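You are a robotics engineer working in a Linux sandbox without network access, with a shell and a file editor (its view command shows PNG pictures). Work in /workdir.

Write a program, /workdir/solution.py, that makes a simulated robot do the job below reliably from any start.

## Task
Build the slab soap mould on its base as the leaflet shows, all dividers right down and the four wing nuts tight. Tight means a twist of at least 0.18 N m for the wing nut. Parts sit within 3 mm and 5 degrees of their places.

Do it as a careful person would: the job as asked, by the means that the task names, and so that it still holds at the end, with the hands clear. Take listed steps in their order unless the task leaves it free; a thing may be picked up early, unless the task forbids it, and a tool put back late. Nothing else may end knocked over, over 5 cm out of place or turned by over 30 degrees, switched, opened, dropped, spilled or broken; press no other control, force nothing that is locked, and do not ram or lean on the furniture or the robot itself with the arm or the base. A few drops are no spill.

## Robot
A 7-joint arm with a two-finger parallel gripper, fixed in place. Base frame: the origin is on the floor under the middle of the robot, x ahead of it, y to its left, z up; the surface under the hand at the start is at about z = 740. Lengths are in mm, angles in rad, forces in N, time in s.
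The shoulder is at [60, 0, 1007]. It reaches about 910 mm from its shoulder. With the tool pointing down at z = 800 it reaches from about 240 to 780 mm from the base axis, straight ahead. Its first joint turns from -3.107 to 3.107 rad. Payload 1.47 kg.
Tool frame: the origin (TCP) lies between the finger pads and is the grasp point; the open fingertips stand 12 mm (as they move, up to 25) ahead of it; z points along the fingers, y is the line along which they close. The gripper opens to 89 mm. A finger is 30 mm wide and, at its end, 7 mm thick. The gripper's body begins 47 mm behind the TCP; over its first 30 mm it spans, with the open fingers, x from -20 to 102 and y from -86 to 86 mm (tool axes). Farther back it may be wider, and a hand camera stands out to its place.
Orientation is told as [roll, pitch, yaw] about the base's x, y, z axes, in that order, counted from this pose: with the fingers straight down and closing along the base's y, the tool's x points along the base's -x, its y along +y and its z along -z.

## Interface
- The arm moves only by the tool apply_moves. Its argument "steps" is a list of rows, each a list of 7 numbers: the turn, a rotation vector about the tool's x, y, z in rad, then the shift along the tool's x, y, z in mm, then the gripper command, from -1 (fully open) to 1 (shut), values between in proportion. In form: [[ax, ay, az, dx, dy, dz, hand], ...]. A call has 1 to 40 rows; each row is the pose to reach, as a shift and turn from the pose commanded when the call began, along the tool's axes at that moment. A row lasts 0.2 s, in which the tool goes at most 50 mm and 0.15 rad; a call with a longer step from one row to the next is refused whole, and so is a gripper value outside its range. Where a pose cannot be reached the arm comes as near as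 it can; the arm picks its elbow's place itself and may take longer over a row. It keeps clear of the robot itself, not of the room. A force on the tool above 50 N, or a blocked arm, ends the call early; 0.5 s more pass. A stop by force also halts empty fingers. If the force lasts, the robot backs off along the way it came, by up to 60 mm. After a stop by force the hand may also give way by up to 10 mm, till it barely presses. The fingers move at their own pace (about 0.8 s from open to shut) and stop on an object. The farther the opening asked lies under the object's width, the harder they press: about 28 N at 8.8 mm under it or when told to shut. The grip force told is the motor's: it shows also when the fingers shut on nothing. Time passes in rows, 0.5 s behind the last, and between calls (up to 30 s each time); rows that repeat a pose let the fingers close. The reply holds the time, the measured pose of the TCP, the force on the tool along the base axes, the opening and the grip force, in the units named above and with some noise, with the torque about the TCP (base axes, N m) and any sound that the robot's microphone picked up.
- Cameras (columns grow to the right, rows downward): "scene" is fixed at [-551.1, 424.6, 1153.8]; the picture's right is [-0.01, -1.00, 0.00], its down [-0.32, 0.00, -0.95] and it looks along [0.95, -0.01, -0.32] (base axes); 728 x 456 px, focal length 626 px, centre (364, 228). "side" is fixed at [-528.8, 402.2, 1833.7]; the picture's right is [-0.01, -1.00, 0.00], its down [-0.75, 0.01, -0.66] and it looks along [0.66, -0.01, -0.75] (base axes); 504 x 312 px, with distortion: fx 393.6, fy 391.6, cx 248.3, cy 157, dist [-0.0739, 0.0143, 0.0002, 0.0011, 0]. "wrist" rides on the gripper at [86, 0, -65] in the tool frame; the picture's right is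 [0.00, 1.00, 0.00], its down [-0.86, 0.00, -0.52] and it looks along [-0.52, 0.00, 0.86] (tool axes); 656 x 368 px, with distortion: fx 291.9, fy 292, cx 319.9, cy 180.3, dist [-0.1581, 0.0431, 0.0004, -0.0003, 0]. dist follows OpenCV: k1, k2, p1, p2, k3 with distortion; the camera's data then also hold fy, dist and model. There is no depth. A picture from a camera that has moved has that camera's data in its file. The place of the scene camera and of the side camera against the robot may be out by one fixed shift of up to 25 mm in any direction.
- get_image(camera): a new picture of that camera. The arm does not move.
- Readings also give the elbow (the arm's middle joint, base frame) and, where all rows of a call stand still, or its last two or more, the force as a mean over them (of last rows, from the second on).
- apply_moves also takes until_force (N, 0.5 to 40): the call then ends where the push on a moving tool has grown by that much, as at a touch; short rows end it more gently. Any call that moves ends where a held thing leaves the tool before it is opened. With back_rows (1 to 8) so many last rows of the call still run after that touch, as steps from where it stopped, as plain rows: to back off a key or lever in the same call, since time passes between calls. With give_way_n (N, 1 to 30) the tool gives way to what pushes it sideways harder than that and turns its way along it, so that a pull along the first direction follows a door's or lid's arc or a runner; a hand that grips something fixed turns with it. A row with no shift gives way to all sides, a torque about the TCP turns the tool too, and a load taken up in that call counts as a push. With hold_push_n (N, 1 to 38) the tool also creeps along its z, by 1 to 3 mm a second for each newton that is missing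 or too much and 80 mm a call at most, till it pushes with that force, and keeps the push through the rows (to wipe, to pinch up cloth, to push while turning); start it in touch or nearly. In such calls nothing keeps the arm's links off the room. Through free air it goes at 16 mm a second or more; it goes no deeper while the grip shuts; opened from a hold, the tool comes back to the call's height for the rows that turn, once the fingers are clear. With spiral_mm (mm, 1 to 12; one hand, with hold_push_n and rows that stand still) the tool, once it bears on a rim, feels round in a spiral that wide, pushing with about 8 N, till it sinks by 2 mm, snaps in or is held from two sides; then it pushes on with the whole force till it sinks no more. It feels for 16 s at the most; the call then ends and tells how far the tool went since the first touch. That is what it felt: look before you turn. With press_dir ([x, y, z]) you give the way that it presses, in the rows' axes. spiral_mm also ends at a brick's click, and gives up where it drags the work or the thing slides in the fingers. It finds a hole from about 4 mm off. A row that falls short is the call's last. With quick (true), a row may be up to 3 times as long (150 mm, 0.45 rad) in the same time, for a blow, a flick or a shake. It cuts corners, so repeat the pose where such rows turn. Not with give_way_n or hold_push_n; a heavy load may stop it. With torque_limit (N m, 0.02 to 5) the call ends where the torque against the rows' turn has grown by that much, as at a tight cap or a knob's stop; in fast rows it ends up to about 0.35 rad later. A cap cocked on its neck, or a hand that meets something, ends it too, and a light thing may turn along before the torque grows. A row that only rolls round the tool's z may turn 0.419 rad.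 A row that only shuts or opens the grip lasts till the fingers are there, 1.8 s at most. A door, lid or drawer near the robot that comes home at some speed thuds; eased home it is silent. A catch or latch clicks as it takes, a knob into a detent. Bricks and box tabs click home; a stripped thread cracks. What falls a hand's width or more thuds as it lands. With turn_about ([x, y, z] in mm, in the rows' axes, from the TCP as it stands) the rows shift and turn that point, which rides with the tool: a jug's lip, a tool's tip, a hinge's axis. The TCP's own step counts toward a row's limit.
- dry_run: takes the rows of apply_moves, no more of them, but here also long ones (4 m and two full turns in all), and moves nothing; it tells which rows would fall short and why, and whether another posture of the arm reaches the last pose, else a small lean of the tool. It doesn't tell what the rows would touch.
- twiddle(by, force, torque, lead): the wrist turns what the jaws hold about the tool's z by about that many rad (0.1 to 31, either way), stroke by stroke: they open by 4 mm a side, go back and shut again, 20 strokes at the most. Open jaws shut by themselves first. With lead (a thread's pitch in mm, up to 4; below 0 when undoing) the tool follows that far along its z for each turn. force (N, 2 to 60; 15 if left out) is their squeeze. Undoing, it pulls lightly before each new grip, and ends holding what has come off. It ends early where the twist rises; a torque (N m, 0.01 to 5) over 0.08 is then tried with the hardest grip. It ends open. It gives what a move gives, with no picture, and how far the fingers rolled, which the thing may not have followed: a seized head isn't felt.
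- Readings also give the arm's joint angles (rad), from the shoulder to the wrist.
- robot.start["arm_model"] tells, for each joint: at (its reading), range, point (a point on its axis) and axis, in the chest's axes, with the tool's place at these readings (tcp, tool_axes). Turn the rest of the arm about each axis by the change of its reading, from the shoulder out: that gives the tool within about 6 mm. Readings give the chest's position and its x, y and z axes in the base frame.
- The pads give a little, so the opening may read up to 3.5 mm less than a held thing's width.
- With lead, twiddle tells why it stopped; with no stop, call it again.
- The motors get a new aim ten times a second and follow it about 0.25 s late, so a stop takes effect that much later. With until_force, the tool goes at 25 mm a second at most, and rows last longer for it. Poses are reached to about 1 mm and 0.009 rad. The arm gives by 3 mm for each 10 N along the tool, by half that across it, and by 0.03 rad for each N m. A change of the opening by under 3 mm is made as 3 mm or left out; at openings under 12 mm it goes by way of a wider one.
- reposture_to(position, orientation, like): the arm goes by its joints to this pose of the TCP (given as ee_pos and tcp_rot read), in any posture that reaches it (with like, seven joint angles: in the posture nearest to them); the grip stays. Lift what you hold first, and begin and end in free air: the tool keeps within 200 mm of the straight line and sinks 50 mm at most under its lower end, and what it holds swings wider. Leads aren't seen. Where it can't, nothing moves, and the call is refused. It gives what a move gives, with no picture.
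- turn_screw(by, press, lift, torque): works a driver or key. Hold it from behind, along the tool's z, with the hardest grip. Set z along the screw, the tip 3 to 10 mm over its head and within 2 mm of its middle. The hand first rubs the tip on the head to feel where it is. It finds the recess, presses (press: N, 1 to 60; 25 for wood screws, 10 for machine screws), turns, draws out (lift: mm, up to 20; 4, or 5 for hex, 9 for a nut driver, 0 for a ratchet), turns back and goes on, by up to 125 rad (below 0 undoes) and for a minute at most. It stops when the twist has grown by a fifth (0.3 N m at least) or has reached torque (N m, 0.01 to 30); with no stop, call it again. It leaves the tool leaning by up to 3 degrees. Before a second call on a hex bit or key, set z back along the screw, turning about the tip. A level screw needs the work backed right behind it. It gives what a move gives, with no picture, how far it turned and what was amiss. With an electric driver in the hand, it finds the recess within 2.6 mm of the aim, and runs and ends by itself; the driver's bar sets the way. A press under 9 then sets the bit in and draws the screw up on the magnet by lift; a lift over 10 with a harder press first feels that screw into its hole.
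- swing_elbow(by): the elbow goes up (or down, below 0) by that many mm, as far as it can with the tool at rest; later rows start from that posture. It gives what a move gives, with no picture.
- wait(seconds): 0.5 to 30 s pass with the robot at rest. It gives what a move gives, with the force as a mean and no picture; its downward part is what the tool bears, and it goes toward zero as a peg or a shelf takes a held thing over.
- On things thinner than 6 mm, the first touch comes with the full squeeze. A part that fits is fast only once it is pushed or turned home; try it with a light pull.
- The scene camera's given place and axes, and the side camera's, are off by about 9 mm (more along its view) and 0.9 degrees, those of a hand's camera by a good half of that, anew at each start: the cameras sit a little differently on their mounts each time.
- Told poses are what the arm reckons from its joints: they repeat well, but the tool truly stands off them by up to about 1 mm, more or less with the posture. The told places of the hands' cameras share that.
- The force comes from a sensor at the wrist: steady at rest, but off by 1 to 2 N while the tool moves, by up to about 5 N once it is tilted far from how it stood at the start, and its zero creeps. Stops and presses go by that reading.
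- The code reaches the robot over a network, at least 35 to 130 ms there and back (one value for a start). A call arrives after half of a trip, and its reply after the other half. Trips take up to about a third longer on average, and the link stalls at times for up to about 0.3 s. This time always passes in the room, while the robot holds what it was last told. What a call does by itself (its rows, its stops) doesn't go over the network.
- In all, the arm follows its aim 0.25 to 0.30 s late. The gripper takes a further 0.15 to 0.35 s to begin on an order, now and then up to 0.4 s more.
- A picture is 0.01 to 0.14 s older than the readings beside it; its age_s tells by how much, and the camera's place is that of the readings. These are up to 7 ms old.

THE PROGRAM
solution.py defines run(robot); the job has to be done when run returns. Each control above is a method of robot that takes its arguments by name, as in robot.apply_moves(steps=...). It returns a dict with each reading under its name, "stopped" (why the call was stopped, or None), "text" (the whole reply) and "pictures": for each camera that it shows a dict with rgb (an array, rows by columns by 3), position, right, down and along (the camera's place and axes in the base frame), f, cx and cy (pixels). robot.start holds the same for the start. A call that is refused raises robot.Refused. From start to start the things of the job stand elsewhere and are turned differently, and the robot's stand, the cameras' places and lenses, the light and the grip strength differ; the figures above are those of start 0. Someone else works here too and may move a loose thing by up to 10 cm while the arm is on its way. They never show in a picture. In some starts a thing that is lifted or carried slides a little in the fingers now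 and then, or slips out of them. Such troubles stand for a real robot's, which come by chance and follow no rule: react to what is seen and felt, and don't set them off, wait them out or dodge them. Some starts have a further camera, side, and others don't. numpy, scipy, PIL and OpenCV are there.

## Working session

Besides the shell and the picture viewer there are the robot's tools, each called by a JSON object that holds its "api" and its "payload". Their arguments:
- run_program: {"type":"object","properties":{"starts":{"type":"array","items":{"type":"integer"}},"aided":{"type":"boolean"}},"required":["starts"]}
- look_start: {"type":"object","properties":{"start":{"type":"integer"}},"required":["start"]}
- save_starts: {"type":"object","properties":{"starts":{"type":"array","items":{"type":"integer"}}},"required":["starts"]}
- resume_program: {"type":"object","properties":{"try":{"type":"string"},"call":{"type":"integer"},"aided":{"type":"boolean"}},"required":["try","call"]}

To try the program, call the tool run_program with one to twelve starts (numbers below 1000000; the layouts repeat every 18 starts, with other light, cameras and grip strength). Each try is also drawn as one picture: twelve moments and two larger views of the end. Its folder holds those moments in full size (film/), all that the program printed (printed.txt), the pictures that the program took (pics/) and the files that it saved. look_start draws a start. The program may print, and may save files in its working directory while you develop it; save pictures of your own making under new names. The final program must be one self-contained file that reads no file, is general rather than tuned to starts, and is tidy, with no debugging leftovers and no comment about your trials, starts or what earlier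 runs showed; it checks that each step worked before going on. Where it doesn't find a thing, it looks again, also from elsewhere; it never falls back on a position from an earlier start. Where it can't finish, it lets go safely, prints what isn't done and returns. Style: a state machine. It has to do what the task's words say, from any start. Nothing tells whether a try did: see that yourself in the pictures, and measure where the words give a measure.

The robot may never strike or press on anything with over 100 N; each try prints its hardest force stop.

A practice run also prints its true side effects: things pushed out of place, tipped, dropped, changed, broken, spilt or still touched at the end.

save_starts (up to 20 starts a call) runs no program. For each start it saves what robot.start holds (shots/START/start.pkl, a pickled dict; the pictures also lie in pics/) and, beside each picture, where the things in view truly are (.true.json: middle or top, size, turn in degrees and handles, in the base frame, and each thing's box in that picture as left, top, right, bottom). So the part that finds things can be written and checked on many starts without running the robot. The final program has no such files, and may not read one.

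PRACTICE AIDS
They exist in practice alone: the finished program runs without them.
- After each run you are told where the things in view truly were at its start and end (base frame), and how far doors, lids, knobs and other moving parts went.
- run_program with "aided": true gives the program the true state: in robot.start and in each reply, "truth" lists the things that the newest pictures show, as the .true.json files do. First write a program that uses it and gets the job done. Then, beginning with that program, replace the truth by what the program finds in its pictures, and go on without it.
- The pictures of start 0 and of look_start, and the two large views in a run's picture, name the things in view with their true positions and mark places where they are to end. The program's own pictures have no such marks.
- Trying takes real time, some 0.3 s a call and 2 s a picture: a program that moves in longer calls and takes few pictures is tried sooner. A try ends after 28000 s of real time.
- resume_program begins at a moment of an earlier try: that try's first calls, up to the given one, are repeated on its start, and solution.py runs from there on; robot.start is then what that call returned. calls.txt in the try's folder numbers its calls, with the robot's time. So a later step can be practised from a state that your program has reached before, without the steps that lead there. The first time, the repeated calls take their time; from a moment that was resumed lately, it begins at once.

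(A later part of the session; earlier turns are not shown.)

```bash
cd /workdir && cat src/40_camera.py src/50_finding.py
```

```text
# ---------------------------------------------------------------- pictures

class Lens:
    """What is learnt about a camera: how it truly sits, and its white balance."""

    def __init__(self):
        self.mount = np.eye(4)
        self.gain = np.ones(3, np.float32)


class View:
    """A picture with its camera; for the wrist camera also the hand that is in it."""

    def __init__(self, picture, lens, tool=None, opening=WIDEST):
        self.rgb, self.lens, self.tool = picture["rgb"], lens, tool
        axes = np.array([picture["right"], picture["down"], picture["along"]]).T
        self.told = nudge(np.r_[picture["position"], spin_of(axes)])
        self.focal = np.array([picture["f"], picture.get("fy", picture["f"])])
        self.centre = np.array([picture["cx"], picture["cy"]]) - 0.5
        self.dist = np.array(picture.get("dist", np.zeros(5)), float)
        self.size = np.array(self.rgb.shape[1::-1])
        self.jitter = np.eye(4)
        self.hand = NOTHING if tool is None else finger_boxes(opening).at(tool).grown(2.5)

    @property
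    def frame(self):
        return self.told @ self.lens.mount @ self.jitter

    @property
    def eye(self):
        return self.frame[:3, 3]

    @property
    def light(self):
        """The picture in linear light."""
        return (self.rgb.astype(np.float32) / 160) ** 2 * self.lens.gain

    @property
    def shades(self):
        return self.rgb.astype(np.float32) / 160 * np.sqrt(self.lens.gain)

    def tinted(self, tint):
        return self.light @ np.float32(tint)

    def likeness(self, material):
        """For each pixel, from 0 to 1, how near its hue is to that of the material."""
        logs = np.log(cv2.GaussianBlur(self.light, (0, 0), 0.6) + 0.002)
        misses = logs[..., ::2] - logs[..., 1:2] - material.hue
        return np.exp(-(misses ** 2).sum(-1) / 0.25 ** 2)

    def project(self, points):
        """Pixels of the points; far outside the picture for those beyond the lens's field."""
        local = place(inverse(self.frame), points)
        x, y = np.moveaxis(local[..., :2] / np.maximum(local[..., 2:], 1e-3), -1, 0)
        r = x * x + y * y
        k1, k2, p1, p2, k3 = self.dist
        bend = 1 + r * (k1 + r * (k2 + r * k3))
        out = np.stack([x * bend + 2 * p1 * x * y + p2 * (r + 2 * x * x),
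                        y * bend + 2 * p2 * x * y + p1 * (r + 2 * y * y)], -1)
        return np.where(r[..., None] < 3, out * self.focal + self.centre, -1e3)

    def rays(self, pixels):
        """The ways from the eye through the pixels."""
        camera = np.vstack([np.c_[np.diag(self.focal), self.centre], UP])
        flat = cv2.undistortPoints(np.reshape(pixels, (-1, 1, 2)), camera, self.dist)[:, 0]
        return np.c_[flat, np.ones(len(flat))] @ self.frame[:3, :3].T

    def shows(self, pixels, border=3):
        return ((pixels > border) & (pixels < self.size - 1 - border)).all(-1)

    def cover(self, boxes):
        """Mask of the pixels that the boxes cover."""
        mask = np.zeros(self.rgb.shape[:2], np.uint8)
        signs = np.array([s for s in itertools.product((-1, 0, 1), repeat=3) if any(s)])
        for frame, half, skin in zip(boxes.frames, boxes.halves, boxes.skins):
            pixels = self.project(place(frame, signs * (half + skin)))
            pixels = pixels[pixels[:, 0] != -1e3]
            if len(pixels) > 2:
                cv2.fillConvexPoly(mask, cv2.convexHull(np.int32(np.round(pixels))), 1)
        return mask > 0

    def at(self, image, points, hidden=None):
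        """Values of an image of this view at a grid of points; NaN where it shows none."""
        blind = self.cover(self.hand) if hidden is None else self.cover(self.hand) | hidden
        image = image.astype(np.float32)
        image[blind] = np.nan
        pixels = self.project(points).astype(np.float32)
        return cv2.remap(image, pixels, None, cv2.INTER_LINEAR,
                         borderMode=cv2.BORDER_CONSTANT, borderValue=(np.nan,) * 4)


class Edges:
    """The rims of a part in one view, and the picture's slopes across them.

    by_part and by_camera tell how the rims move in the picture with small changes of the
    pivot, a pose that carries the part, and of the camera's pose.
    """

    STEP = 0.25

    def __init__(self, part, view, others, reach, pivot):
        points, ways, inward = self._marks(part, view)
        pixels, along, across, pull = self._lay_out(view, points, ways, inward)
        clear = view.shows(pixels, reach + 2)
        clear &= ~Boxes.joined([others.grown(1.2), part.solid.grown(-0.3), view.hand]).hide(
            view.eye, points)
        self.count = int(clear.sum())
        points, pixels, along, across, pull = (
            a[clear] for a in (points, pixels, along, across, pull))
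        self.offsets = np.arange(-reach, reach + 0.01, self.STEP)
        self.slopes = np.zeros((0, len(self.offsets)))
        if self.count:
            offsets = np.arange(-reach - 2, reach + 2.01, self.STEP)
            lines = pixels[:, None] + offsets[:, None] * across[:, None]
            self.slopes = self._strengths(part, view, [lines + k * along[:, None]
                                                       for k in (-0.8, 0, 0.8)])
        local = pull @ pivot[:3, :3]
        self.by_part = np.c_[local, np.cross(place(inverse(pivot), points), local)]
        local = pull @ view.frame[:3, :3]
        self.by_camera = -np.c_[local, np.cross(place(inverse(view.frame), points), local)]

    def _marks(self, part, view):
        """Points on the rims, with the rims' ways and the ways into their faces.

        Where the wall under a rim shows and cannot be told from the top, its foot stands in.
        """
        kind, frame = part.kind, part.frame
        points, inward = place(frame, kind.points), kind.inward @ frame[:3, :3].T
        ways = np.cross(inward, frame[:3, 2])
        wall = -(self._lay_out(view, points, ways, inward)[3] @ frame[:3, 2]) * kind.drops
        at_foot = (wall < -0.4) & ((wall > -6) | kind.sheer | part.is_held)
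        return points - np.outer(kind.drops * at_foot, frame[:3, 2]), ways, inward

    @staticmethod
    def _lay_out(view, points, ways, inward):
        """The points' pixels, the rims' ways there, and the pixels across them for each mm."""
        pixels = view.project(points)
        moves = np.stack([view.project(points + 0.05 * axis) - pixels for axis in np.eye(3)], -1)
        along = unit(np.einsum("nij,nj->ni", moves, ways))
        across = np.c_[-along[:, 1], along[:, 0]]
        pull = np.einsum("ni,nij->nj", across, moves) / 0.05
        sign = np.sign((pull * inward).sum(1))[:, None]
        return pixels, along, across * sign, pull * sign

    def _slopes(self, image, lines):
        profile = np.mean([cv2.remap(image, np.float32(pixels), None, cv2.INTER_CUBIC)
                           for pixels in lines], 0)
        return ndimage.gaussian_filter1d(profile, 2.6, 1, order=1)[:, 8:-8] / self.STEP

    def _strengths(self, part, view, lines):
        return self._slopes(view.tinted(part.kind.material.tint), lines)

    def support(self, changes):
        """How well the picture bears out each of some small changes of the part's pose."""
        index = np.round((changes @ self.by_part.T - self.offsets[0]) / self.STEP).astype(int)
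        inside = (index >= 0) & (index < len(self.offsets))
        strength = np.tanh(self.slopes / 0.12)
        return (strength[np.arange(self.count), index * inside] * inside).sum(1)

    def found(self, near):
        """Offsets in pixels of the strongest edges near the rims, and which are real."""
        slopes, rows = self.slopes, np.arange(self.count)
        peaks = (slopes[:, 1:-1] >= slopes[:, :-2]) & (slopes[:, 1:-1] > slopes[:, 2:])
        worth = peaks * slopes[:, 1:-1] * np.exp(-0.5 * (self.offsets[1:-1] / near) ** 2)
        best = worth.argmax(1) + 1
        a, b, c = (slopes[rows, best + k] for k in (-1, 0, 1))
        fine = np.clip((a - c) / (2 * np.minimum(a - 2 * b + c, -1e-9)), -1, 1)
        return self.offsets[best] + fine * self.STEP, (b > 0.02) & (worth.max(1) > 0)


def robust_solve(design, wanted, spread, so_far, tolerance):
    """Least squares that lets outliers go, with a prior of the given spread on the total."""
    change = np.zeros(len(spread))
    for k in range(8):
        scale = tolerance * max(1, 3 - k)
        weights = 1 / (1 + ((wanted - design @ change) / scale) ** 2) ** 2 / tolerance ** 2
        normal = design.T @ (design * weights[:, None]) + np.diag(spread ** -2.0)
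        change = np.linalg.solve(normal, design.T @ (weights * wanted) - so_far / spread ** 2)
    return change


def on_table(shift, turn):
    """Spread of a pose for a part that rests on something level."""
    return np.array([shift, shift, 1e-3, 1e-6, 1e-6, turn])


def fit(parts, views, others, spread, marks=Edges):
    """Moves the parts, as one, onto their edges in the views, by up to about twice the spread.

    Returns the share of their rims that the pictures bear out.
    """
    first = parts[0]
    length = first.kind.size[0] / 2
    reaches = spread * [1, 1, 1, length, length, length]
    nearest = min(np.linalg.norm(view.eye - first.frame[:3, 3]) for view in views)
    scale = views[0].focal[0] / max(nearest - first.kind.size[2], 70)

    def all_edges(reach):
        return [marks(part, view, Boxes.joined([others, solids(parts, part)]), reach, first.frame)
                for part in parts for view in views]

    axes = [np.zeros(1)] * 6
    for k in np.argsort(-reaches)[:3]:
        steps = min(math.ceil(2 * reaches[k] * scale), 10)
        axes[k] = np.linspace(-2, 2, 2 * steps + 1) * spread[k]
    changes = np.array(list(itertools.product(*axes)))
    edges = all_edges(min(math.ceil(3.5 * reaches.max() * scale) + 2, 40))
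    support = sum(e.support(changes) for e in edges)
    total = changes[np.argmax(support - 0.5 * ((changes / spread) ** 2).sum(1))]
    carry_along(parts, first.frame @ nudge(total))
    for near in (3.0, 2.0, 1.2, 1.2):
        edges = all_edges(5)
        offsets, real = map(np.concatenate, zip(*(e.found(near) for e in edges)))
        design = np.concatenate([e.by_part for e in edges])[real]
        change = robust_solve(design, offsets[real], spread, total, near / 3)
        carry_along(parts, first.frame @ nudge(change))
        total = total + change
    return (abs(offsets[real] - design @ change) < 0.8).sum() / max(len(offsets), 25)


def calibrate(parts, views, nears):
    """Fits the parts and the way the wrist camera truly sits on the hand, all at once."""
    lens = views[0].lens
    spread = np.r_[[8, 8, 12, 0.015, 0.015, 0.015],
                   np.tile([20, 20, 0.4, 1e-6, 1e-6, 0.1], len(parts)),
                   np.tile([0.2, 0.2, 0.2, 4e-4, 4e-4, 4e-4], len(views))]
    total = np.zeros(len(spread))
    for near in nears:
        rows, wanted = [], []
        for (i, part), (j, view) in itertools.product(enumerate(parts), enumerate(views)):
            edges = Edges(part, view, solids(parts, part), math.ceil(2 * near) + 1, part.frame)
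            offsets, real = edges.found(near)
            block = np.zeros((edges.count, len(spread) // 6, 6))
            block[:, 0] = block[:, 1 + len(parts) + j] = edges.by_camera
            block[:, 1 + i] = edges.by_part
            rows.append(block.reshape(-1, len(spread))[real])
            wanted.append(offsets[real])
        design, wanted = np.concatenate(rows), np.concatenate(wanted)
        change = robust_solve(design, wanted, spread, total, near / 3)
        total += change
        steps = [nudge(six) for six in change.reshape(-1, 6)]
        lens.mount = lens.mount @ steps[0]
        for part, step in zip(parts, steps[1:]):
            part.frame = part.frame @ step
        for view, step in zip(views, steps[1 + len(parts):]):
            view.jitter = view.jitter @ step
    return float(np.median(abs(wanted - design @ change)))


# ---------------------------------------------------------------- finding things

BENCH_DEPTH = 700.0
BENCH_SPAN = 1100.0
RELIEF_CELL = 3.0
WALL_GAP = 18.0


def balance_on_brightest(views):
    """Sets a first white balance: the brighter pixels are mostly wall, paper and base."""
    light = np.concatenate([view.light[::3, ::3].reshape(-1, 3) for view in views])
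    total = light.sum(1)
    views[0].lens.gain /= np.median(light[total > np.percentile(total, 70)], 0)


def bench_colour(view):
    """Mask of the pixels that have the blue of the bench."""
    red, green, blue = np.moveaxis(cv2.GaussianBlur(view.light, (0, 0), 0.8) + 0.004, -1, 0)
    return (blue > 1.75 * red) & (blue > 1.3 * green) & (blue > 0.03)


def level_grid(frame, x0, x1, y0, y1, cell, height=0.0):
    """Points of a level grid in the frame; its columns run along x and its rows along y."""
    x, y = np.meshgrid(np.arange(x0, x1, cell), np.arange(y0, y1, cell))
    return place(frame, np.dstack([x, y, np.full_like(x, height)]))


def find_bench(views):
    """Pose of the bench: origin at its near right corner, x to the right, y to the back."""
    grid = level_grid(pose(z=TABLE), -400, 1150, -700, 1150, 3.0)
    seen = np.array([view.at(bench_colour(view), grid) for view in views])
    blue = (np.nan_to_num(seen) > 0.5).any(0)
    blue = ndimage.binary_opening(blue, iterations=2)
    labels, _ = ndimage.label(ndimage.binary_dilation(blue, iterations=8))
    sizes = np.bincount(labels[blue], minlength=2)
    if sizes.max() < 3000:
        raise Setback("the bench is not to be seen")
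    points = grid[blue & (labels == sizes.argmax())][:, :2]
    best = (0, None)
    for yaw in np.radians(np.arange(-180, 45, 0.5)):
        depth = points @ [-math.sin(yaw), math.cos(yaw)]
        before = np.cumsum(np.bincount(np.int32(np.maximum(depth, 0) / 2), minlength=350))
        sharpness = before[56:350] - 1.3 * before[50:344]
        if sharpness.max() > best[0]:
            right = np.sort(points @ [math.cos(yaw), math.sin(yaw)])[-10]
            front = 2 * (51 + sharpness.argmax())
            best = (sharpness.max(), pose(z=TABLE, yaw=yaw) @ pose(right, front))
    return best[1]


def aimed_at(point, distance, yaw, pitch):
    """Tool pose whose camera looks at the point; the camera stands out towards yaw.

    The pitch swings the fingertips towards the camera's side: at 0.54 it looks straight down.
    """
    tool = pose(yaw=yaw + math.pi, pitch=pitch) @ FINGERS_DOWN
    camera = tool @ CAMERA_IN_TOOL
    return pose(*(point - distance * camera[:3, 2] - camera[:3, 3])) @ tool


def blend(views, values, grid):
    """The mean of the views' values at a level grid; steep and near views count most."""
    total, weights = 0.0, 1e-12
    for view, value in zip(views, values):
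        way = view.eye - grid
        weight = np.isfinite(value) * (300 * way[..., 2] / (way ** 2).sum(-1)) ** 6
        total, weights = total + np.nan_to_num(value) * weight, weights + weight
    return np.float32(np.where(weights > 1e-6, total / weights, np.nan))


def top_view(views, tint, grid):
    """What the views show at a level grid, under a tint; NaN where none shows it."""
    return blend(views, (view.at(view.tinted(tint), grid) for view in views), grid)


def oblongs(image, length, width, band, count):
    """The likeliest places of a bright oblong in an image: (column, row, angle), best first."""
    side = int(np.hypot(*image.shape))
    middle = np.array(image.shape[::-1]) / 2
    image = np.nan_to_num(image, nan=np.nanmedian(image))
    found = []
    for angle in np.arange(-math.pi / 2, math.pi / 2, min(0.04, 3.5 / length)):
        turn = spin([0, 0, angle])[:2, :2]
        back = np.c_[turn, middle - turn @ [side / 2, side / 2]]
        turned = cv2.warpAffine(image, back, (side, side), borderMode=cv2.BORDER_REPLICATE,
                                flags=cv2.INTER_LINEAR | cv2.WARP_INVERSE_MAP)
        along = cv2.blur(turned, (int(length / 3) | 1, 1))
        across = cv2.blur(turned, (1, int(width * 0.8) | 1))
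        along = np.tanh(4 * (np.roll(along, -band, 0) - np.roll(along, band, 0)))
        across = np.tanh(4 * (np.roll(across, -band - 1, 1) - np.roll(across, band + 1, 1)))
        steps = [-sign * np.roll(along, (-sign * round(width / 2), round(k * length / 3)), (0, 1))
                 for sign in (-1, 1) for k in (-1, 0, 1)]
        steps += [-sign * np.roll(across, -sign * round(length / 2), 1) for sign in (-1, 1)]
        score = np.minimum.reduce(steps) + sum(steps) / 8
        for _ in range(count):
            _, best, _, (x, y) = cv2.minMaxLoc(score)
            found.append((best, *(back @ [x, y, 1]), angle))
            cv2.circle(score, (x, y), int(width / 2 + 8), -9.0, -1)
    picked = []
    for _, x, y, angle in sorted(found, reverse=True):
        if len(picked) < count and all(math.hypot(x - a, y - b) > width / 2 + 8
                                       for a, b, _ in picked):
            picked.append((x, y, angle))
    return picked


def face_grooves(part, views):
    """Turns a board's pose round if the pictures show its grooves on the other side."""
    grooves = CROSS_GROOVES + (-END_GROOVE, END_GROOVE) if part.kind is SIDE else LONG_GROOVES
    inset = part.kind.size[1] / 2 - 2
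    spots = place(part.frame, [[(x, y, 50) for x in grooves] for y in (inset, -inset)])
    grooved, plain = top_view(views, WOOD.tint, spots)
    if np.nansum(grooved - plain) > 0:
        part.frame = part.frame @ pose(yaw=math.pi)


def candidates(kind, count, views, area):
    """Rough places of parts of a kind in an area, given as (pose, x0, x1, y0, y1)."""
    frame, x0, x1, y0, y1 = area
    length, width, height = kind.size
    foot, height = (RACK_FLOOR, 46.0) if kind in DIVIDERS else (0.0, height)
    cell = min(max(width / 6, 1.0), 4.0 if kind is BASE else 2.0)
    grid = level_grid(frame, x0, x1, y0, y1, cell, foot + height)
    image = top_view(views, kind.material.tint, grid)
    if not np.isfinite(image).any():
        return []
    return [Part(kind, frame @ pose(x0 + column * cell, y0 + row * cell, foot, angle))
            for column, row, angle in oblongs(image, length / cell, width / cell, 2, count)]


def find_base(views, area):
    """Finds the base, and learns from it how the wrist camera sits and what is white."""
    lens = views[0].lens
    for base in candidates(BASE, 3, views, area):
        fit([base], views, NOTHING, on_table(6, 0.015))
        calibrate([base], views, (8, 5, 3, 2, 1.2))
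        if fit([base], views, NOTHING, on_table(1, 0.005)) > 0.7:
            plate = level_grid(base.frame, -110, 110, -70, 70, 10, PLATE)
            lens.gain /= [np.nanmedian(top_view(views, tint, plate)) for tint in np.eye(3)]
            return base
        lens.mount = np.eye(4)
    raise Setback("the base is not to be seen")


def share_of_top(part, views, masks):
    """The share of the part's top that lies in the masks, one for each view."""
    kind = part.kind
    top = place(part.frame, kind.points + kind.inward * min(kind.size[1] / 2, 5))[None]
    inside = blend(views, (view.at(mask, top) for view, mask in zip(views, masks)), top)
    return (inside > 0.5).sum() / max(np.isfinite(inside).sum(), inside.size / 4)


def find_parts(kind, count, views, area, known):
    """Looks for up to so many parts of a kind besides the known ones."""
    rated = []
    for part in candidates(kind, count + 4, views, area):
        if kind in (SIDE, END):
            fit([part], views, solids(known), on_table(2, 0.015))
            face_grooves(part, views)
        rated.append((fit([part], views, solids(known), on_table(2, 0.015)), part))
    parts, coloured = [], [view.likeness(kind.material) > 0.4 for view in views]
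    for share, part in sorted(rated, key=lambda pair: -pair[0]):
        is_free = part.solid.gaps(solids([*known, *parts])).min() > -1.5
        if share > 0.5 and is_free and share_of_top(part, views, coloured) > 0.9:
            parts.append(part)
    return parts[:count]


def relief(views, bench):
    """A grid over the bench, and the heights under which no view sees through to its blue."""
    grid = level_grid(bench, -BENCH_SPAN, -10, 12, BENCH_DEPTH - 20, RELIEF_CELL)
    clear = [ndimage.binary_erosion(bench_colour(view)) & ~view.cover(view.hand) for view in views]
    heights = np.zeros(grid.shape[:2])
    solid = np.argwhere(heights == 0)
    for height in range(2, 280, 8):
        for view, mask in zip(views, clear):
            pixels = view.project(grid[tuple(solid.T)] + UP * height)
            free = view.shows(pixels)
            free[free] = mask[tuple(np.int32(np.round(pixels[free])).T[::-1])]
            solid = solid[~free]
        heights[tuple(solid.T)] = height + 8
    return grid, heights


def leaflet_at(points, bench):
    """The leaning leaflet's boxes, if the footprint has its long straight front edge."""
    x, y = place(inverse(bench), points)[:, :2].T
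    columns = np.int32(np.round((x - x.min()) / RELIEF_CELL))
    front = ndimage.minimum(y, columns, np.arange(columns.max() + 1))
    if not 380 < len(front) * RELIEF_CELL < 520:
        return None
    along = x.min() + RELIEF_CELL * np.arange(len(front))
    slope = np.median(front[50:-15] - front[15:-50]) / (35 * RELIEF_CELL)
    line = np.median(front - slope * along) + slope * along
    on_line = np.flatnonzero(abs(front - line) < 6)
    if len(on_line) < 0.6 * len(front):
        return None
    first, last = on_line[[0, -1]]
    foot = bench @ pose(along[first], line[first], yaw=math.atan(slope), roll=math.radians(62))
    width = max(math.hypot(along[last] - along[first], line[last] - line[first]), 420)
    return Boxes.spanning((0, width, 0, 305, -120, 0)).at(foot)


def columns_over(points, heights, bench):
    """Upright boxes, side by side, round a thing of unknown shape."""
    local = place(inverse(bench), points)[:, :2]
    tiles = np.floor((local - local.max(0)) / 27 - 1e-6)
    spans = []
    for tile in np.unique(tiles, axis=0):
        inside = (tiles == tile).all(1)
        (x0, y0), (x1, y1) = local[inside].min(0), local[inside].max(0)
        if np.linalg.norm(points[inside][0, :2] - SHOULDER[:2]) < 950:
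            spans.append((x0, x1, y0, y1, 0, np.percentile(heights[inside], 90)))
    return Boxes.spanning(*spans).at(bench)


def footprint(boxes, grid, margin):
    """Mask of the grid's points that lie under the boxes or within the margin of them."""
    mask = np.zeros(grid.shape[:2], bool)
    for frame, half in zip(boxes.frames, boxes.halves):
        level = inverse(pose(*frame[:3, 3], heading(frame)))
        extent = abs(level @ frame)[:2, :3] @ half
        mask |= (abs(place(level, grid)[..., :2]) < extent + margin).all(-1)
    return mask


def other_things(views, bench, known):
    """Boxes round the leaflet, and round whatever else stands besides the known boxes."""
    grid, heights = relief(views, bench)
    unknown = (heights > 0) & ~footprint(known, grid, 16)
    labels, count = ndimage.label(ndimage.binary_opening(unknown, iterations=2))
    leaflets, clutter = [], []
    for label in range(1, count + 1):
        points, tops = grid[labels == label], heights[labels == label]
        is_small = np.ptp(points, axis=0).max() < 60 and np.median(tops) < 30
        is_thin = ndimage.distance_transform_edt(labels == label).max() * RELIEF_CELL <= 12
        is_wall = place(inverse(bench), points)[:, 0].min() > -60
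        if is_small or is_thin or is_wall:
            continue
        leaflet = np.median(tops) > 50 and leaflet_at(points, bench)
        if leaflet:
            leaflets.append(leaflet)
        else:
            clutter.append(columns_over(points, tops, bench))
    return Boxes.joined(leaflets), Boxes.joined(clutter)
```

```bash
cd /workdir && cat src/57_fallen.py src/60_arm.py
```

```text
# ---------------------------------------------------------------- finding parts that have fallen

ROUGHLY_PLACED = np.array([2.0, 3.5, 3.5, 0.12, 0.012, 0.012])
CLOSELY_PLACED = np.array([1.0, 1.0, 1.0, 0.02, 0.008, 0.008])


class Wire:
    """Points on the edges of an oblong slab, each with its edge's way and its faces' normals.

    Notches in the slab's far and near rim are (place, width, depth); a tab has a depth below 0.
    """

    def __init__(self, size, frame, far=(), near=()):
        length, width, thick = size
        outline = []
        for side, notches in ((1, near), (-1, far)):
            rim = [(-length / 2, 0)]
            for x, wide, deep in sorted(notches):
                rim += [(x - wide / 2, 0), (x - wide / 2, deep), (x + wide / 2, deep),
                        (x + wide / 2, 0)]
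            outline += [(side * x, side * (y - width / 2), 0) for x, y in rim + [(length / 2, 0)]]
        sides = np.roll(outline, -1, 0) - outline
        normals = unit(np.cross(sides, UP))
        lines = []
        for corner, side, normal, before in zip(outline, sides, normals, np.roll(normals, 1, 0)):
            lines += [(corner, side, normal, -UP), (corner + UP * thick, side, normal, UP)]
            if np.cross(before, normal)[2] > 0:
                lines.append((corner, UP * thick, before, normal))
        rows = [(start + way * (k + 0.5) / count, unit(way), first, second)
                for start, way, first, second in lines
                for count in [int(np.linalg.norm(way) / 5.5)] for k in range(count)]
        points, *vectors = map(np.array, zip(*rows))
        self.points = place(frame, points)
        self.ways, *self.normals = (vector @ frame[:3, :3].T for vector in vectors)

    def facing(self, frames, eye):
        """For each pose, which of the points lie on a face that is turned to the eye."""
        eyes = np.einsum("...ji,...j->...i", frames[..., :3, :3], eye - frames[..., :3, 3])
        return np.maximum(*(eyes @ n.T - (self.points * n).sum(1) for n in self.normals)) > 0


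ON_EDGE = pose(0, 2, 23, roll=math.pi / 2)
WIRES = {BASE: Wire((316, 212, PLATE), pose()),
         SIDE: Wire(SIDE.size, pose(), [(x, 5, 5) for x in CROSS_GROOVES]
                    + [(-END_GROOVE, 13, 5), (END_GROOVE, 13, 5)]),
         END: Wire(END.size, pose(), [(x, 5, 4) for x in LONG_GROOVES]),
         LONG: Wire((222, 46, 4), ON_EDGE, [(x, 5, 23) for x in CROSS_GROOVES] + [(0, 26, -20)]),
         CROSS: Wire((166, 46, 4), ON_EDGE, [(0, 30, -20)], [(x, 5, 23) for x in LONG_GROOVES]),
         BAR: Wire(BAR.size, pose())}


class Creases(Edges):
    """All the edges of a part that rests in any way, whichever side of them is the brighter."""

    def _marks(self, part, view):
        wire, turn = WIRES[part.kind], part.frame[:3, :3].T
        shown = wire.facing(part.frame, view.eye)
        points, ways = place(part.frame, wire.points[shown]), wire.ways[shown] @ turn
        return points, ways, np.cross(ways, points - view.eye)

    def _strengths(self, part, view, lines):
        return np.maximum(np.linalg.norm(self._slopes(view.shades, lines), axis=2) - 0.02, 0)


class Traces:
    """The edges of a material in a view that no known thing accounts for, sorted by their way."""

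    WAYS = np.arange(12) * math.pi / 12

    def __init__(self, view, material, known, blind):
        self.view = view
        across, down = (ndimage.gaussian_filter(view.shades, (0.8, 0.8, 0), order)
                        for order in ((0, 1, 0), (1, 0, 0)))
        slope = 1000 * np.sqrt(((across + 1j * down) ** 2).sum(-1))
        edges = cv2.Canny(np.int16(slope.real), np.int16(slope.imag), 20, 45, L2gradient=True)
        for part in known:
            wire = WIRES[part.kind]
            shown = wire.facing(part.frame, view.eye)
            shown &= ~solids(known, part).hide(view.eye, place(part.frame, wire.points))
            dashes = wire.points[shown, None] + wire.ways[shown, None] * [[-4], [4]]
            dashes = view.project(place(part.frame, dashes))
            cv2.polylines(edges, np.int32(np.round(dashes[view.shows(dashes, -20).all(1)])),
                          False, 0, 3)
        edges = (edges > 0) & (ndimage.maximum_filter(view.likeness(material), 5) > 0.4)
        edges &= ~view.cover(Boxes.joined([view.hand, blind]))
        self.sets = [edges & (abs(wrap(np.angle(slope * 1j) - way, math.pi)) < 0.26)
                     for way in self.WAYS]
        gaps = np.array([cv2.distanceTransform(np.uint8(~s), cv2.DIST_L2, 3) for s in self.sets])
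        bare = ndimage.binary_erosion(bench_colour(view), iterations=2)
        self.evidence = np.exp(-np.minimum(gaps, 9) ** 2 / 4) - bare

    def stretches(self):
        """The rays to both ends of each straight stretch of edge."""
        for edges, way in zip(self.sets, self.WAYS):
            labels, _ = ndimage.label(edges, np.ones((3, 3)))
            for rows, columns in ndimage.value_indices(labels, ignore_value=0).values():
                if len(rows) > 22:
                    order = np.argsort(columns * math.cos(way) + rows * math.sin(way))
                    pixels = np.c_[columns, rows][order]
                    yield self.view.rays([pixels[1:5].mean(0), pixels[-5:-1].mean(0)])

    def at(self, points, ways):
        """The evidence for edges through the points: up to 1, and -1 on the bare bench."""
        pixels = self.view.project(points)
        right, down = np.moveaxis(self.view.project(points + ways) - pixels, -1, 0)
        way = np.int32(np.round(np.arctan2(down, right) / self.WAYS[1])) % len(self.WAYS)
        shown = self.view.shows(pixels)
        column, row = np.moveaxis(np.int32(np.round(pixels)) * shown[..., None], -1, 0)
        return self.evidence[way, row, column] * shown


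def lines_in_space(traces, bench, longest, count):
    """Ends of the straight edges over the bench on which the views agree best."""
    heights = np.array([pair for pair in itertools.product(range(0, 130, 4), repeat=2)
                        if np.ptp(pair) < 60]) + TABLE
    rated = []
    for trace in traces:
        eye = trace.view.eye
        for rays in trace.stretches():
            ends = eye + rays * ((heights - eye[2]) / np.minimum(rays[:, 2], -1e-3))[..., None]
            x, y, _ = place(inverse(bench), ends).T
            spans = ends[:, 1] - ends[:, 0]
            lengths = np.linalg.norm(spans, axis=1)
            fits = ((x > -BENCH_SPAN) & (x < 0) & (y < BENCH_DEPTH - 60)).all(0) & (y.mean(0) > 25)
            fits &= (abs(spans[:, 2]) < 0.6 * lengths) & (lengths < longest + 5)
            if fits.any():
                points = np.linspace(ends[fits, 0], ends[fits, 1], 7)
                support = sum(other.at(points, unit(spans[fits])).mean(0)
                              for other in traces if other is not trace)
                best = support.argmax()
                rated.append((support[best] * lengths[fits][best] ** 0.5, ends[fits][best]))
    lines = []
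    for _, ends in sorted(rated, key=lambda pair: -pair[0]):
        if len(lines) < count and all(
                np.linalg.norm(np.cross(ends - start, unit(end - start)), axis=1).max() > 5
                for start, end in lines):
            lines.append(ends)
    return lines


def support_for(kind, frames, traces):
    """For each pose of a part, how much of its edges the traces show."""
    wire, turns = WIRES[kind], frames[:, :3, :3].transpose(0, 2, 1)
    points, ways = wire.points[::3] @ turns + frames[:, None, :3, 3], wire.ways[::3] @ turns
    total = np.where(points[..., 2].min(1) > TABLE - 5, 0, -math.inf)
    for trace in traces:
        shown = wire.facing(frames, trace.view.eye)[:, ::3] & (total > -math.inf)[:, None]
        total += np.bincount(np.nonzero(shown)[0], trace.at(points[shown], ways[shown]),
                             len(frames))
    return total


def frame_along(kind, ends, traces):
    """(support, pose) of the likeliest part that has one of its long edges on the line."""
    way = unit(ends[1] - ends[0])
    line = pose(*ends.mean(0), math.atan2(way[1], way[0]), -math.asin(way[2]))
    length, width, height = 2 * kind.solid.halves[0]
    play = max(length - np.linalg.norm(ends[1] - ends[0]), 0) / 2 + 3
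    frames = np.array([line @ pose(roll=roll) @ pose(0, y, -z) for z in (0, height)
                       for y in (-width / 2, width / 2) for roll in np.arange(0, 6.28, 0.105)])
    rough = np.max([support_for(kind, frames @ pose(x), traces) for x in (-play, 0, play)], 0)
    frames = np.array([frame @ pose(x) for frame in frames[np.argsort(-rough)[:6]]
                       for x in np.arange(-play, play, 2.5)])
    support = support_for(kind, frames, traces)
    return support.max(), frames[support.argmax()]


def turn_right_way_up(part, earlier):
    """Tells top from bottom of a board or bar, which look alike, by a pose that it had before."""
    likeness = part.frame[:3, 0] @ earlier[:3, 0] + 2 * part.frame[2, 2]
    if part.kind in (SIDE, END, BAR) and likeness < 0:
        part.frame = part.frame @ pose(z=part.kind.size[2], pitch=math.pi)


def settle(part, views, others):
    """Fits a part that may rest in any way. Tells what share of its edges is borne out."""
    earlier = part.frame
    fit([part], views, others, ROUGHLY_PLACED, Creases)
    twins = [Part(part.kind, part.frame @ pose(yaw=turn))
             for turn in (0, math.pi)[:2 if part.kind in (SIDE, END) else 1]]
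    shares = [fit([twin], views, others, CLOSELY_PLACED, Creases) for twin in twins]
    part.frame = twins[np.argmax(shares)].frame
    turn_right_way_up(part, earlier)
    return max(shares)


def find_fallen(kind, count, views, bench, known, blind, guesses):
    """Looks for up to so many parts of a kind that rest in any way, besides the known ones."""
    parts = []
    while len(parts) < count:
        traces = [Traces(view, kind.material, known + parts, blind) for view in views]
        supported = sorted((frame_along(kind, ends, traces)
                            for ends in lines_in_space(traces, bench, kind.size[0], 20)),
                           key=lambda pair: -pair[0])
        tried = [Part(kind, frame, True) for frame in [f for _, f in supported[:8]] + guesses]
        others, before = solids(known + parts), len(parts)
        rated = [(settle(part, views, others), part) for part in tried]
        for share, part in sorted(rated, key=lambda pair: -pair[0]):
            if share > 0.55 and part.solid.gaps(solids(known + parts)).min() > -3:
                parts.append(part)
        if len(parts) == before:
            break
    return parts[:count]


# ---------------------------------------------------------------- moving the arm

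def best_posture(tools, hand, obstacles, room):
    """Joint angles for a row of tool poses, all with one swing of the elbow, or None."""
    best, best_worth = None, -math.inf
    for swing in SWINGS:
        joints, reached = postures(tools, swing)
        if not reached.all() or abs(np.diff(joints, axis=0)).max(initial=0) > 2.5:
            continue
        gap = clearance(joints, hand, obstacles).min()
        worth = min(gap, 30) - 10 * abs(swing) - 60 * max(abs(joints[:, 6]).max() - 2.7, 0)
        if gap >= room and worth > best_worth:
            best, best_worth = joints, worth
        if best_worth > 29:
            break
    return best


def waypoints(start, goal):
    """Postures by way of which the arm may get from start to goal, and the toll for each.

    The cheapest are low and between the two ends, from where a part would not fall far.
    """
    ends = links([start, goal])[:, 7]
    detours = [(rise, 0, 0) for rise in (25, 50, 85, 120)]
    detours += [(30, 0.25, 0), (60, 0.25, 0), (100, 0.25, 0), (120, 0.5, 0)]
    detours += [(35, 0, 20), (60, 0, 40), (120, 0, 80), (200, 0, 120), (60, 0, 160)]
    tools = [pose(*((other - tool)[:2, 3] * share + unit(SHOULDER[:2] - tool[:2, 3]) * back), rise)
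             @ tool for tool, other in (ends, ends[::-1]) for rise, share, back in detours]
    near_ends, reached = solve_joints(np.array(tools), np.repeat([start, goal], len(detours), 0))
    swung = [start + [first, -share * start[1], third, 0, 0, 0, 0]
             for first, share, third in ((0.4, 0, 0), (0, 0, 0.7), (0.3, 0.5, 0.5))]
    upright = [[first, 0, bearing - first, 1.6, 0, 1.54, roll]
               for bearing in np.linspace(-0.4, 1.7, 8) for roll in (start[6], goal[6])
               for first in (start[0], bearing)]
    nodes = np.concatenate([near_ends[reached], swung, upright])
    tolls = np.full(len(nodes), 700.0)
    tolls[:reached.sum()] = 40 + (np.array(2 * detours) @ [1.5, 0, 3])[reached]
    return nodes, tolls


def scattered(start, goal):
    """Postures strewn round both ends of a route, for when no orderly one leads through."""
    offsets = np.random.default_rng(0).normal(size=(150, 7)) * [0.3, 0.3, 0.4, 0.4, 0.6, 0.5, 0.6]
    nodes = np.tile([start, (start + goal) / 2, goal], (50, 1)) + offsets - [0, 0.2, 0, 0, 0, 0, 0]
    return nodes, np.full(len(nodes), 300.0)


def beeline(start, goal):
    """Postures between two others that keep the tool on the straight line from one to the other."""
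    joints = np.linspace(start, goal, 5)
    tools = links(joints)[:, 7]
    tools[:, :3, 3] = np.linspace(tools[0, :3, 3], tools[-1, :3, 3], len(tools))
    straight, reached = solve_joints(tools[1:-1], joints[1:-1])
    return straight[reached & (abs(straight - joints[1:-1]).max(1) < 0.8)]


def route_length(a, b):
    return np.linalg.norm((a - b) * [500, 500, 200, 350, 150, 200, 110], axis=-1)


def plan_route(start, goal, hand, obstacles, room, sources=(waypoints,)):
    """Joint waypoints from start to goal that keep away from the obstacles, or None."""
    ends = np.array([start, goal])
    end_gaps = clearance(ends, hand, obstacles)

    def is_free(a, b):
        joints = np.linspace(a, b, int(route_length(a, b) / 15) + 2)
        needed = (end_gaps - 2 + 0.15 * route_length(joints[:, None], ends)).min(1)
        return (clearance(joints, hand, obstacles) >= np.minimum(needed, room)).all()

    if is_free(start, goal):
        return [goal]
    nodes, tolls = map(np.concatenate, zip(*(source(start, goal) for source in sources)))
    clear = ((nodes > LOWEST + 0.1) & (nodes < HIGHEST - 0.1)).all(1)
    clear &= clearance(nodes, hand, obstacles) > 12
    nodes, tolls = np.concatenate([ends, nodes[clear]]), np.r_[0, 0, tolls[clear]]
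    queue, done = [(0.0, 0.0, [0])], set()
    while queue:
        _, cost, path = heapq.heappop(queue)
        here = path[-1]
        if here in done or (here and not is_free(nodes[path[-2]], nodes[here])):
            continue
        if here == 1:
            return list(nodes[path[1:]])
        done.add(here)
        for k in set(range(len(nodes))) - done:
            so_far = cost + route_length(nodes[here], nodes[k]) + tolls[k]
            heapq.heappush(queue, (so_far + route_length(nodes[k], goal), so_far, path + [k]))
    return None


def find_route(start, goal, hand, obstacles, stations=()):
    """A route with as much room as is to be had, by those of the stations that lie clear."""
    for k, station in enumerate(stations):
        if clearance(station, hand, obstacles)[0] > 15:
            first = plan_route(start, station, hand, obstacles, 15)
            rest = first and find_route(station, goal, hand, obstacles, stations[k + 1:])
            if rest:
                return first + rest
    return (plan_route(start, goal, hand, obstacles, 30)
            or plan_route(start, goal, hand, obstacles, 12)
            or plan_route(start, goal, hand, obstacles, 8, (waypoints, scattered)))


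class Arm:
    """The robot's controls in terms of poses, with its newest readings."""

    def __init__(self, robot):
        self.robot = robot
        self.lens = Lens()
        self.read(robot.start)
        self.aim = self.tool
        self.opening = self.width

    def read(self, reply):
        roll, pitch, yaw = reply["tcp_rot"]
        self.tool = pose(*reply["ee_pos"], yaw, pitch, roll) @ FINGERS_DOWN
        self.joints = np.array(reply["joint angles"])
        self.force, self.torque = np.array(reply["ft_force"]), np.array(reply["torque"])
        self.width, self.stopped = reply["grip_width"], reply["stopped"]

    @property
    def downward(self):
        """The way down, in the tool's axes."""
        return (-self.aim[2, :3]).tolist()

    def follow(self, poses, **options):
        """Takes the tool through the poses, a row each. Tells whether it got to the end."""
        shut = min(max(1 - 2 * self.opening / WIDEST, -1), 1)
        shifts = [inverse(self.aim) @ frame for frame in poses]
        rows = [[*map(float, spin_of(shift)), *map(float, shift[:3, 3]), shut] for shift in shifts]
        self.read(self.robot.apply_moves(steps=rows, **options))
        start, self.aim = self.aim, poses[-1]
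        if self.stopped and "until_force" in options:
            way = unit(self.aim[:3, 3] - start[:3, 3])
            self.aim = pose(*(way * (way @ (self.tool[:3, 3] - self.aim[:3, 3])))) @ self.aim
        elif self.stopped or "hold_push_n" in options:
            self.aim = self.tool
        return self.is_on_aim(12, 0.04) and not self.stopped

    def is_on_aim(self, shift, turn):
        """Whether the tool stands so near its aim; if not, its pose counts as the aim."""
        miss = inverse(self.aim) @ self.tool
        if np.linalg.norm(miss[:3, 3]) > shift or np.linalg.norm(spin_of(miss)) > turn:
            self.aim = self.tool
            return False
        return True

    def glide(self, goal, step=25.0, turn=0.12, **options):
        """Takes the tool to the goal along a straight line."""
        shift = inverse(self.aim) @ goal
        six = np.r_[shift[:3, 3], spin_of(shift)]
        count = int(max(np.linalg.norm(six[:3]) / step, np.linalg.norm(six[3:]) / turn)) + 1
        poses = [self.aim @ nudge(six * k / count) for k in range(1, count + 1)]
        return all(self.follow(poses[k:k + 40], **options) for k in range(0, count, 40))

    def creep(self, goal, **options):
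        """Glides to the goal, making up for how the tool now stands off its aim."""
        return self.glide(goal @ inverse(self.tool) @ self.aim, **options)

    def rise(self, height, **options):
        return self.glide(lifted(self.aim, height), **options)

    def roll(self, angle, step, lead=0.0, **options):
        """Turns the tool about its own axis, clockwise for a positive angle, like a screw."""
        count = int(abs(angle) / step) + 1
        angles = np.arange(1, count + 1) * angle / count
        return self.follow([self.aim @ pose(z=lead * a / (2 * math.pi), yaw=a) for a in angles],
                           **options)

    def set_opening(self, opening):
        self.opening = opening
        self.follow([self.aim] * 2)

    def travel(self, route):
        """Goes through the postures, one after the other."""
        for start, end in zip([self.joints] + route, route):
            count = int(abs(end - start)[:6].max() / 0.9) + 1
            for here, there in itertools.pairwise(np.linspace(start, end, count + 1)):
                self.pass_on(here, there)

    def pass_on(self, start, end, halvings=3):
        """Goes from one posture to the next; by halves if the robot finds no way in one go."""
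        try:
            self.repose(end)
        except self.robot.Refused:
            if halvings:
                for here, there in itertools.pairwise(np.linspace(start, end, 3)):
                    self.pass_on(here, there, halvings - 1)
            elif not self.glide(links(end)[0, 7], step=10, turn=0.03):
                raise

    def repose(self, joints):
        goal = links(joints)[0, 7]
        angles = Rotation.from_matrix((goal @ FINGERS_DOWN)[:3, :3]).as_euler("xyz")
        self.read(self.robot.reposture_to(position=goal[:3, 3].tolist(),
                                          orientation=angles.tolist(), like=joints.tolist()))
        self.aim = self.tool if self.stopped else goal
        if self.stopped:
            raise Setback(f"the arm was stopped on its way ({self.stopped})")

    def rest(self, seconds=0.5):
        self.read(self.robot.wait(seconds=seconds))

    def picture(self):
        self.rest()
        self.is_on_aim(1.6, 0.012)
        picture = self.robot.get_image(camera="wrist")["pictures"]["wrist"]
        return View(picture, self.lens, self.tool, max(self.width, 0))
```

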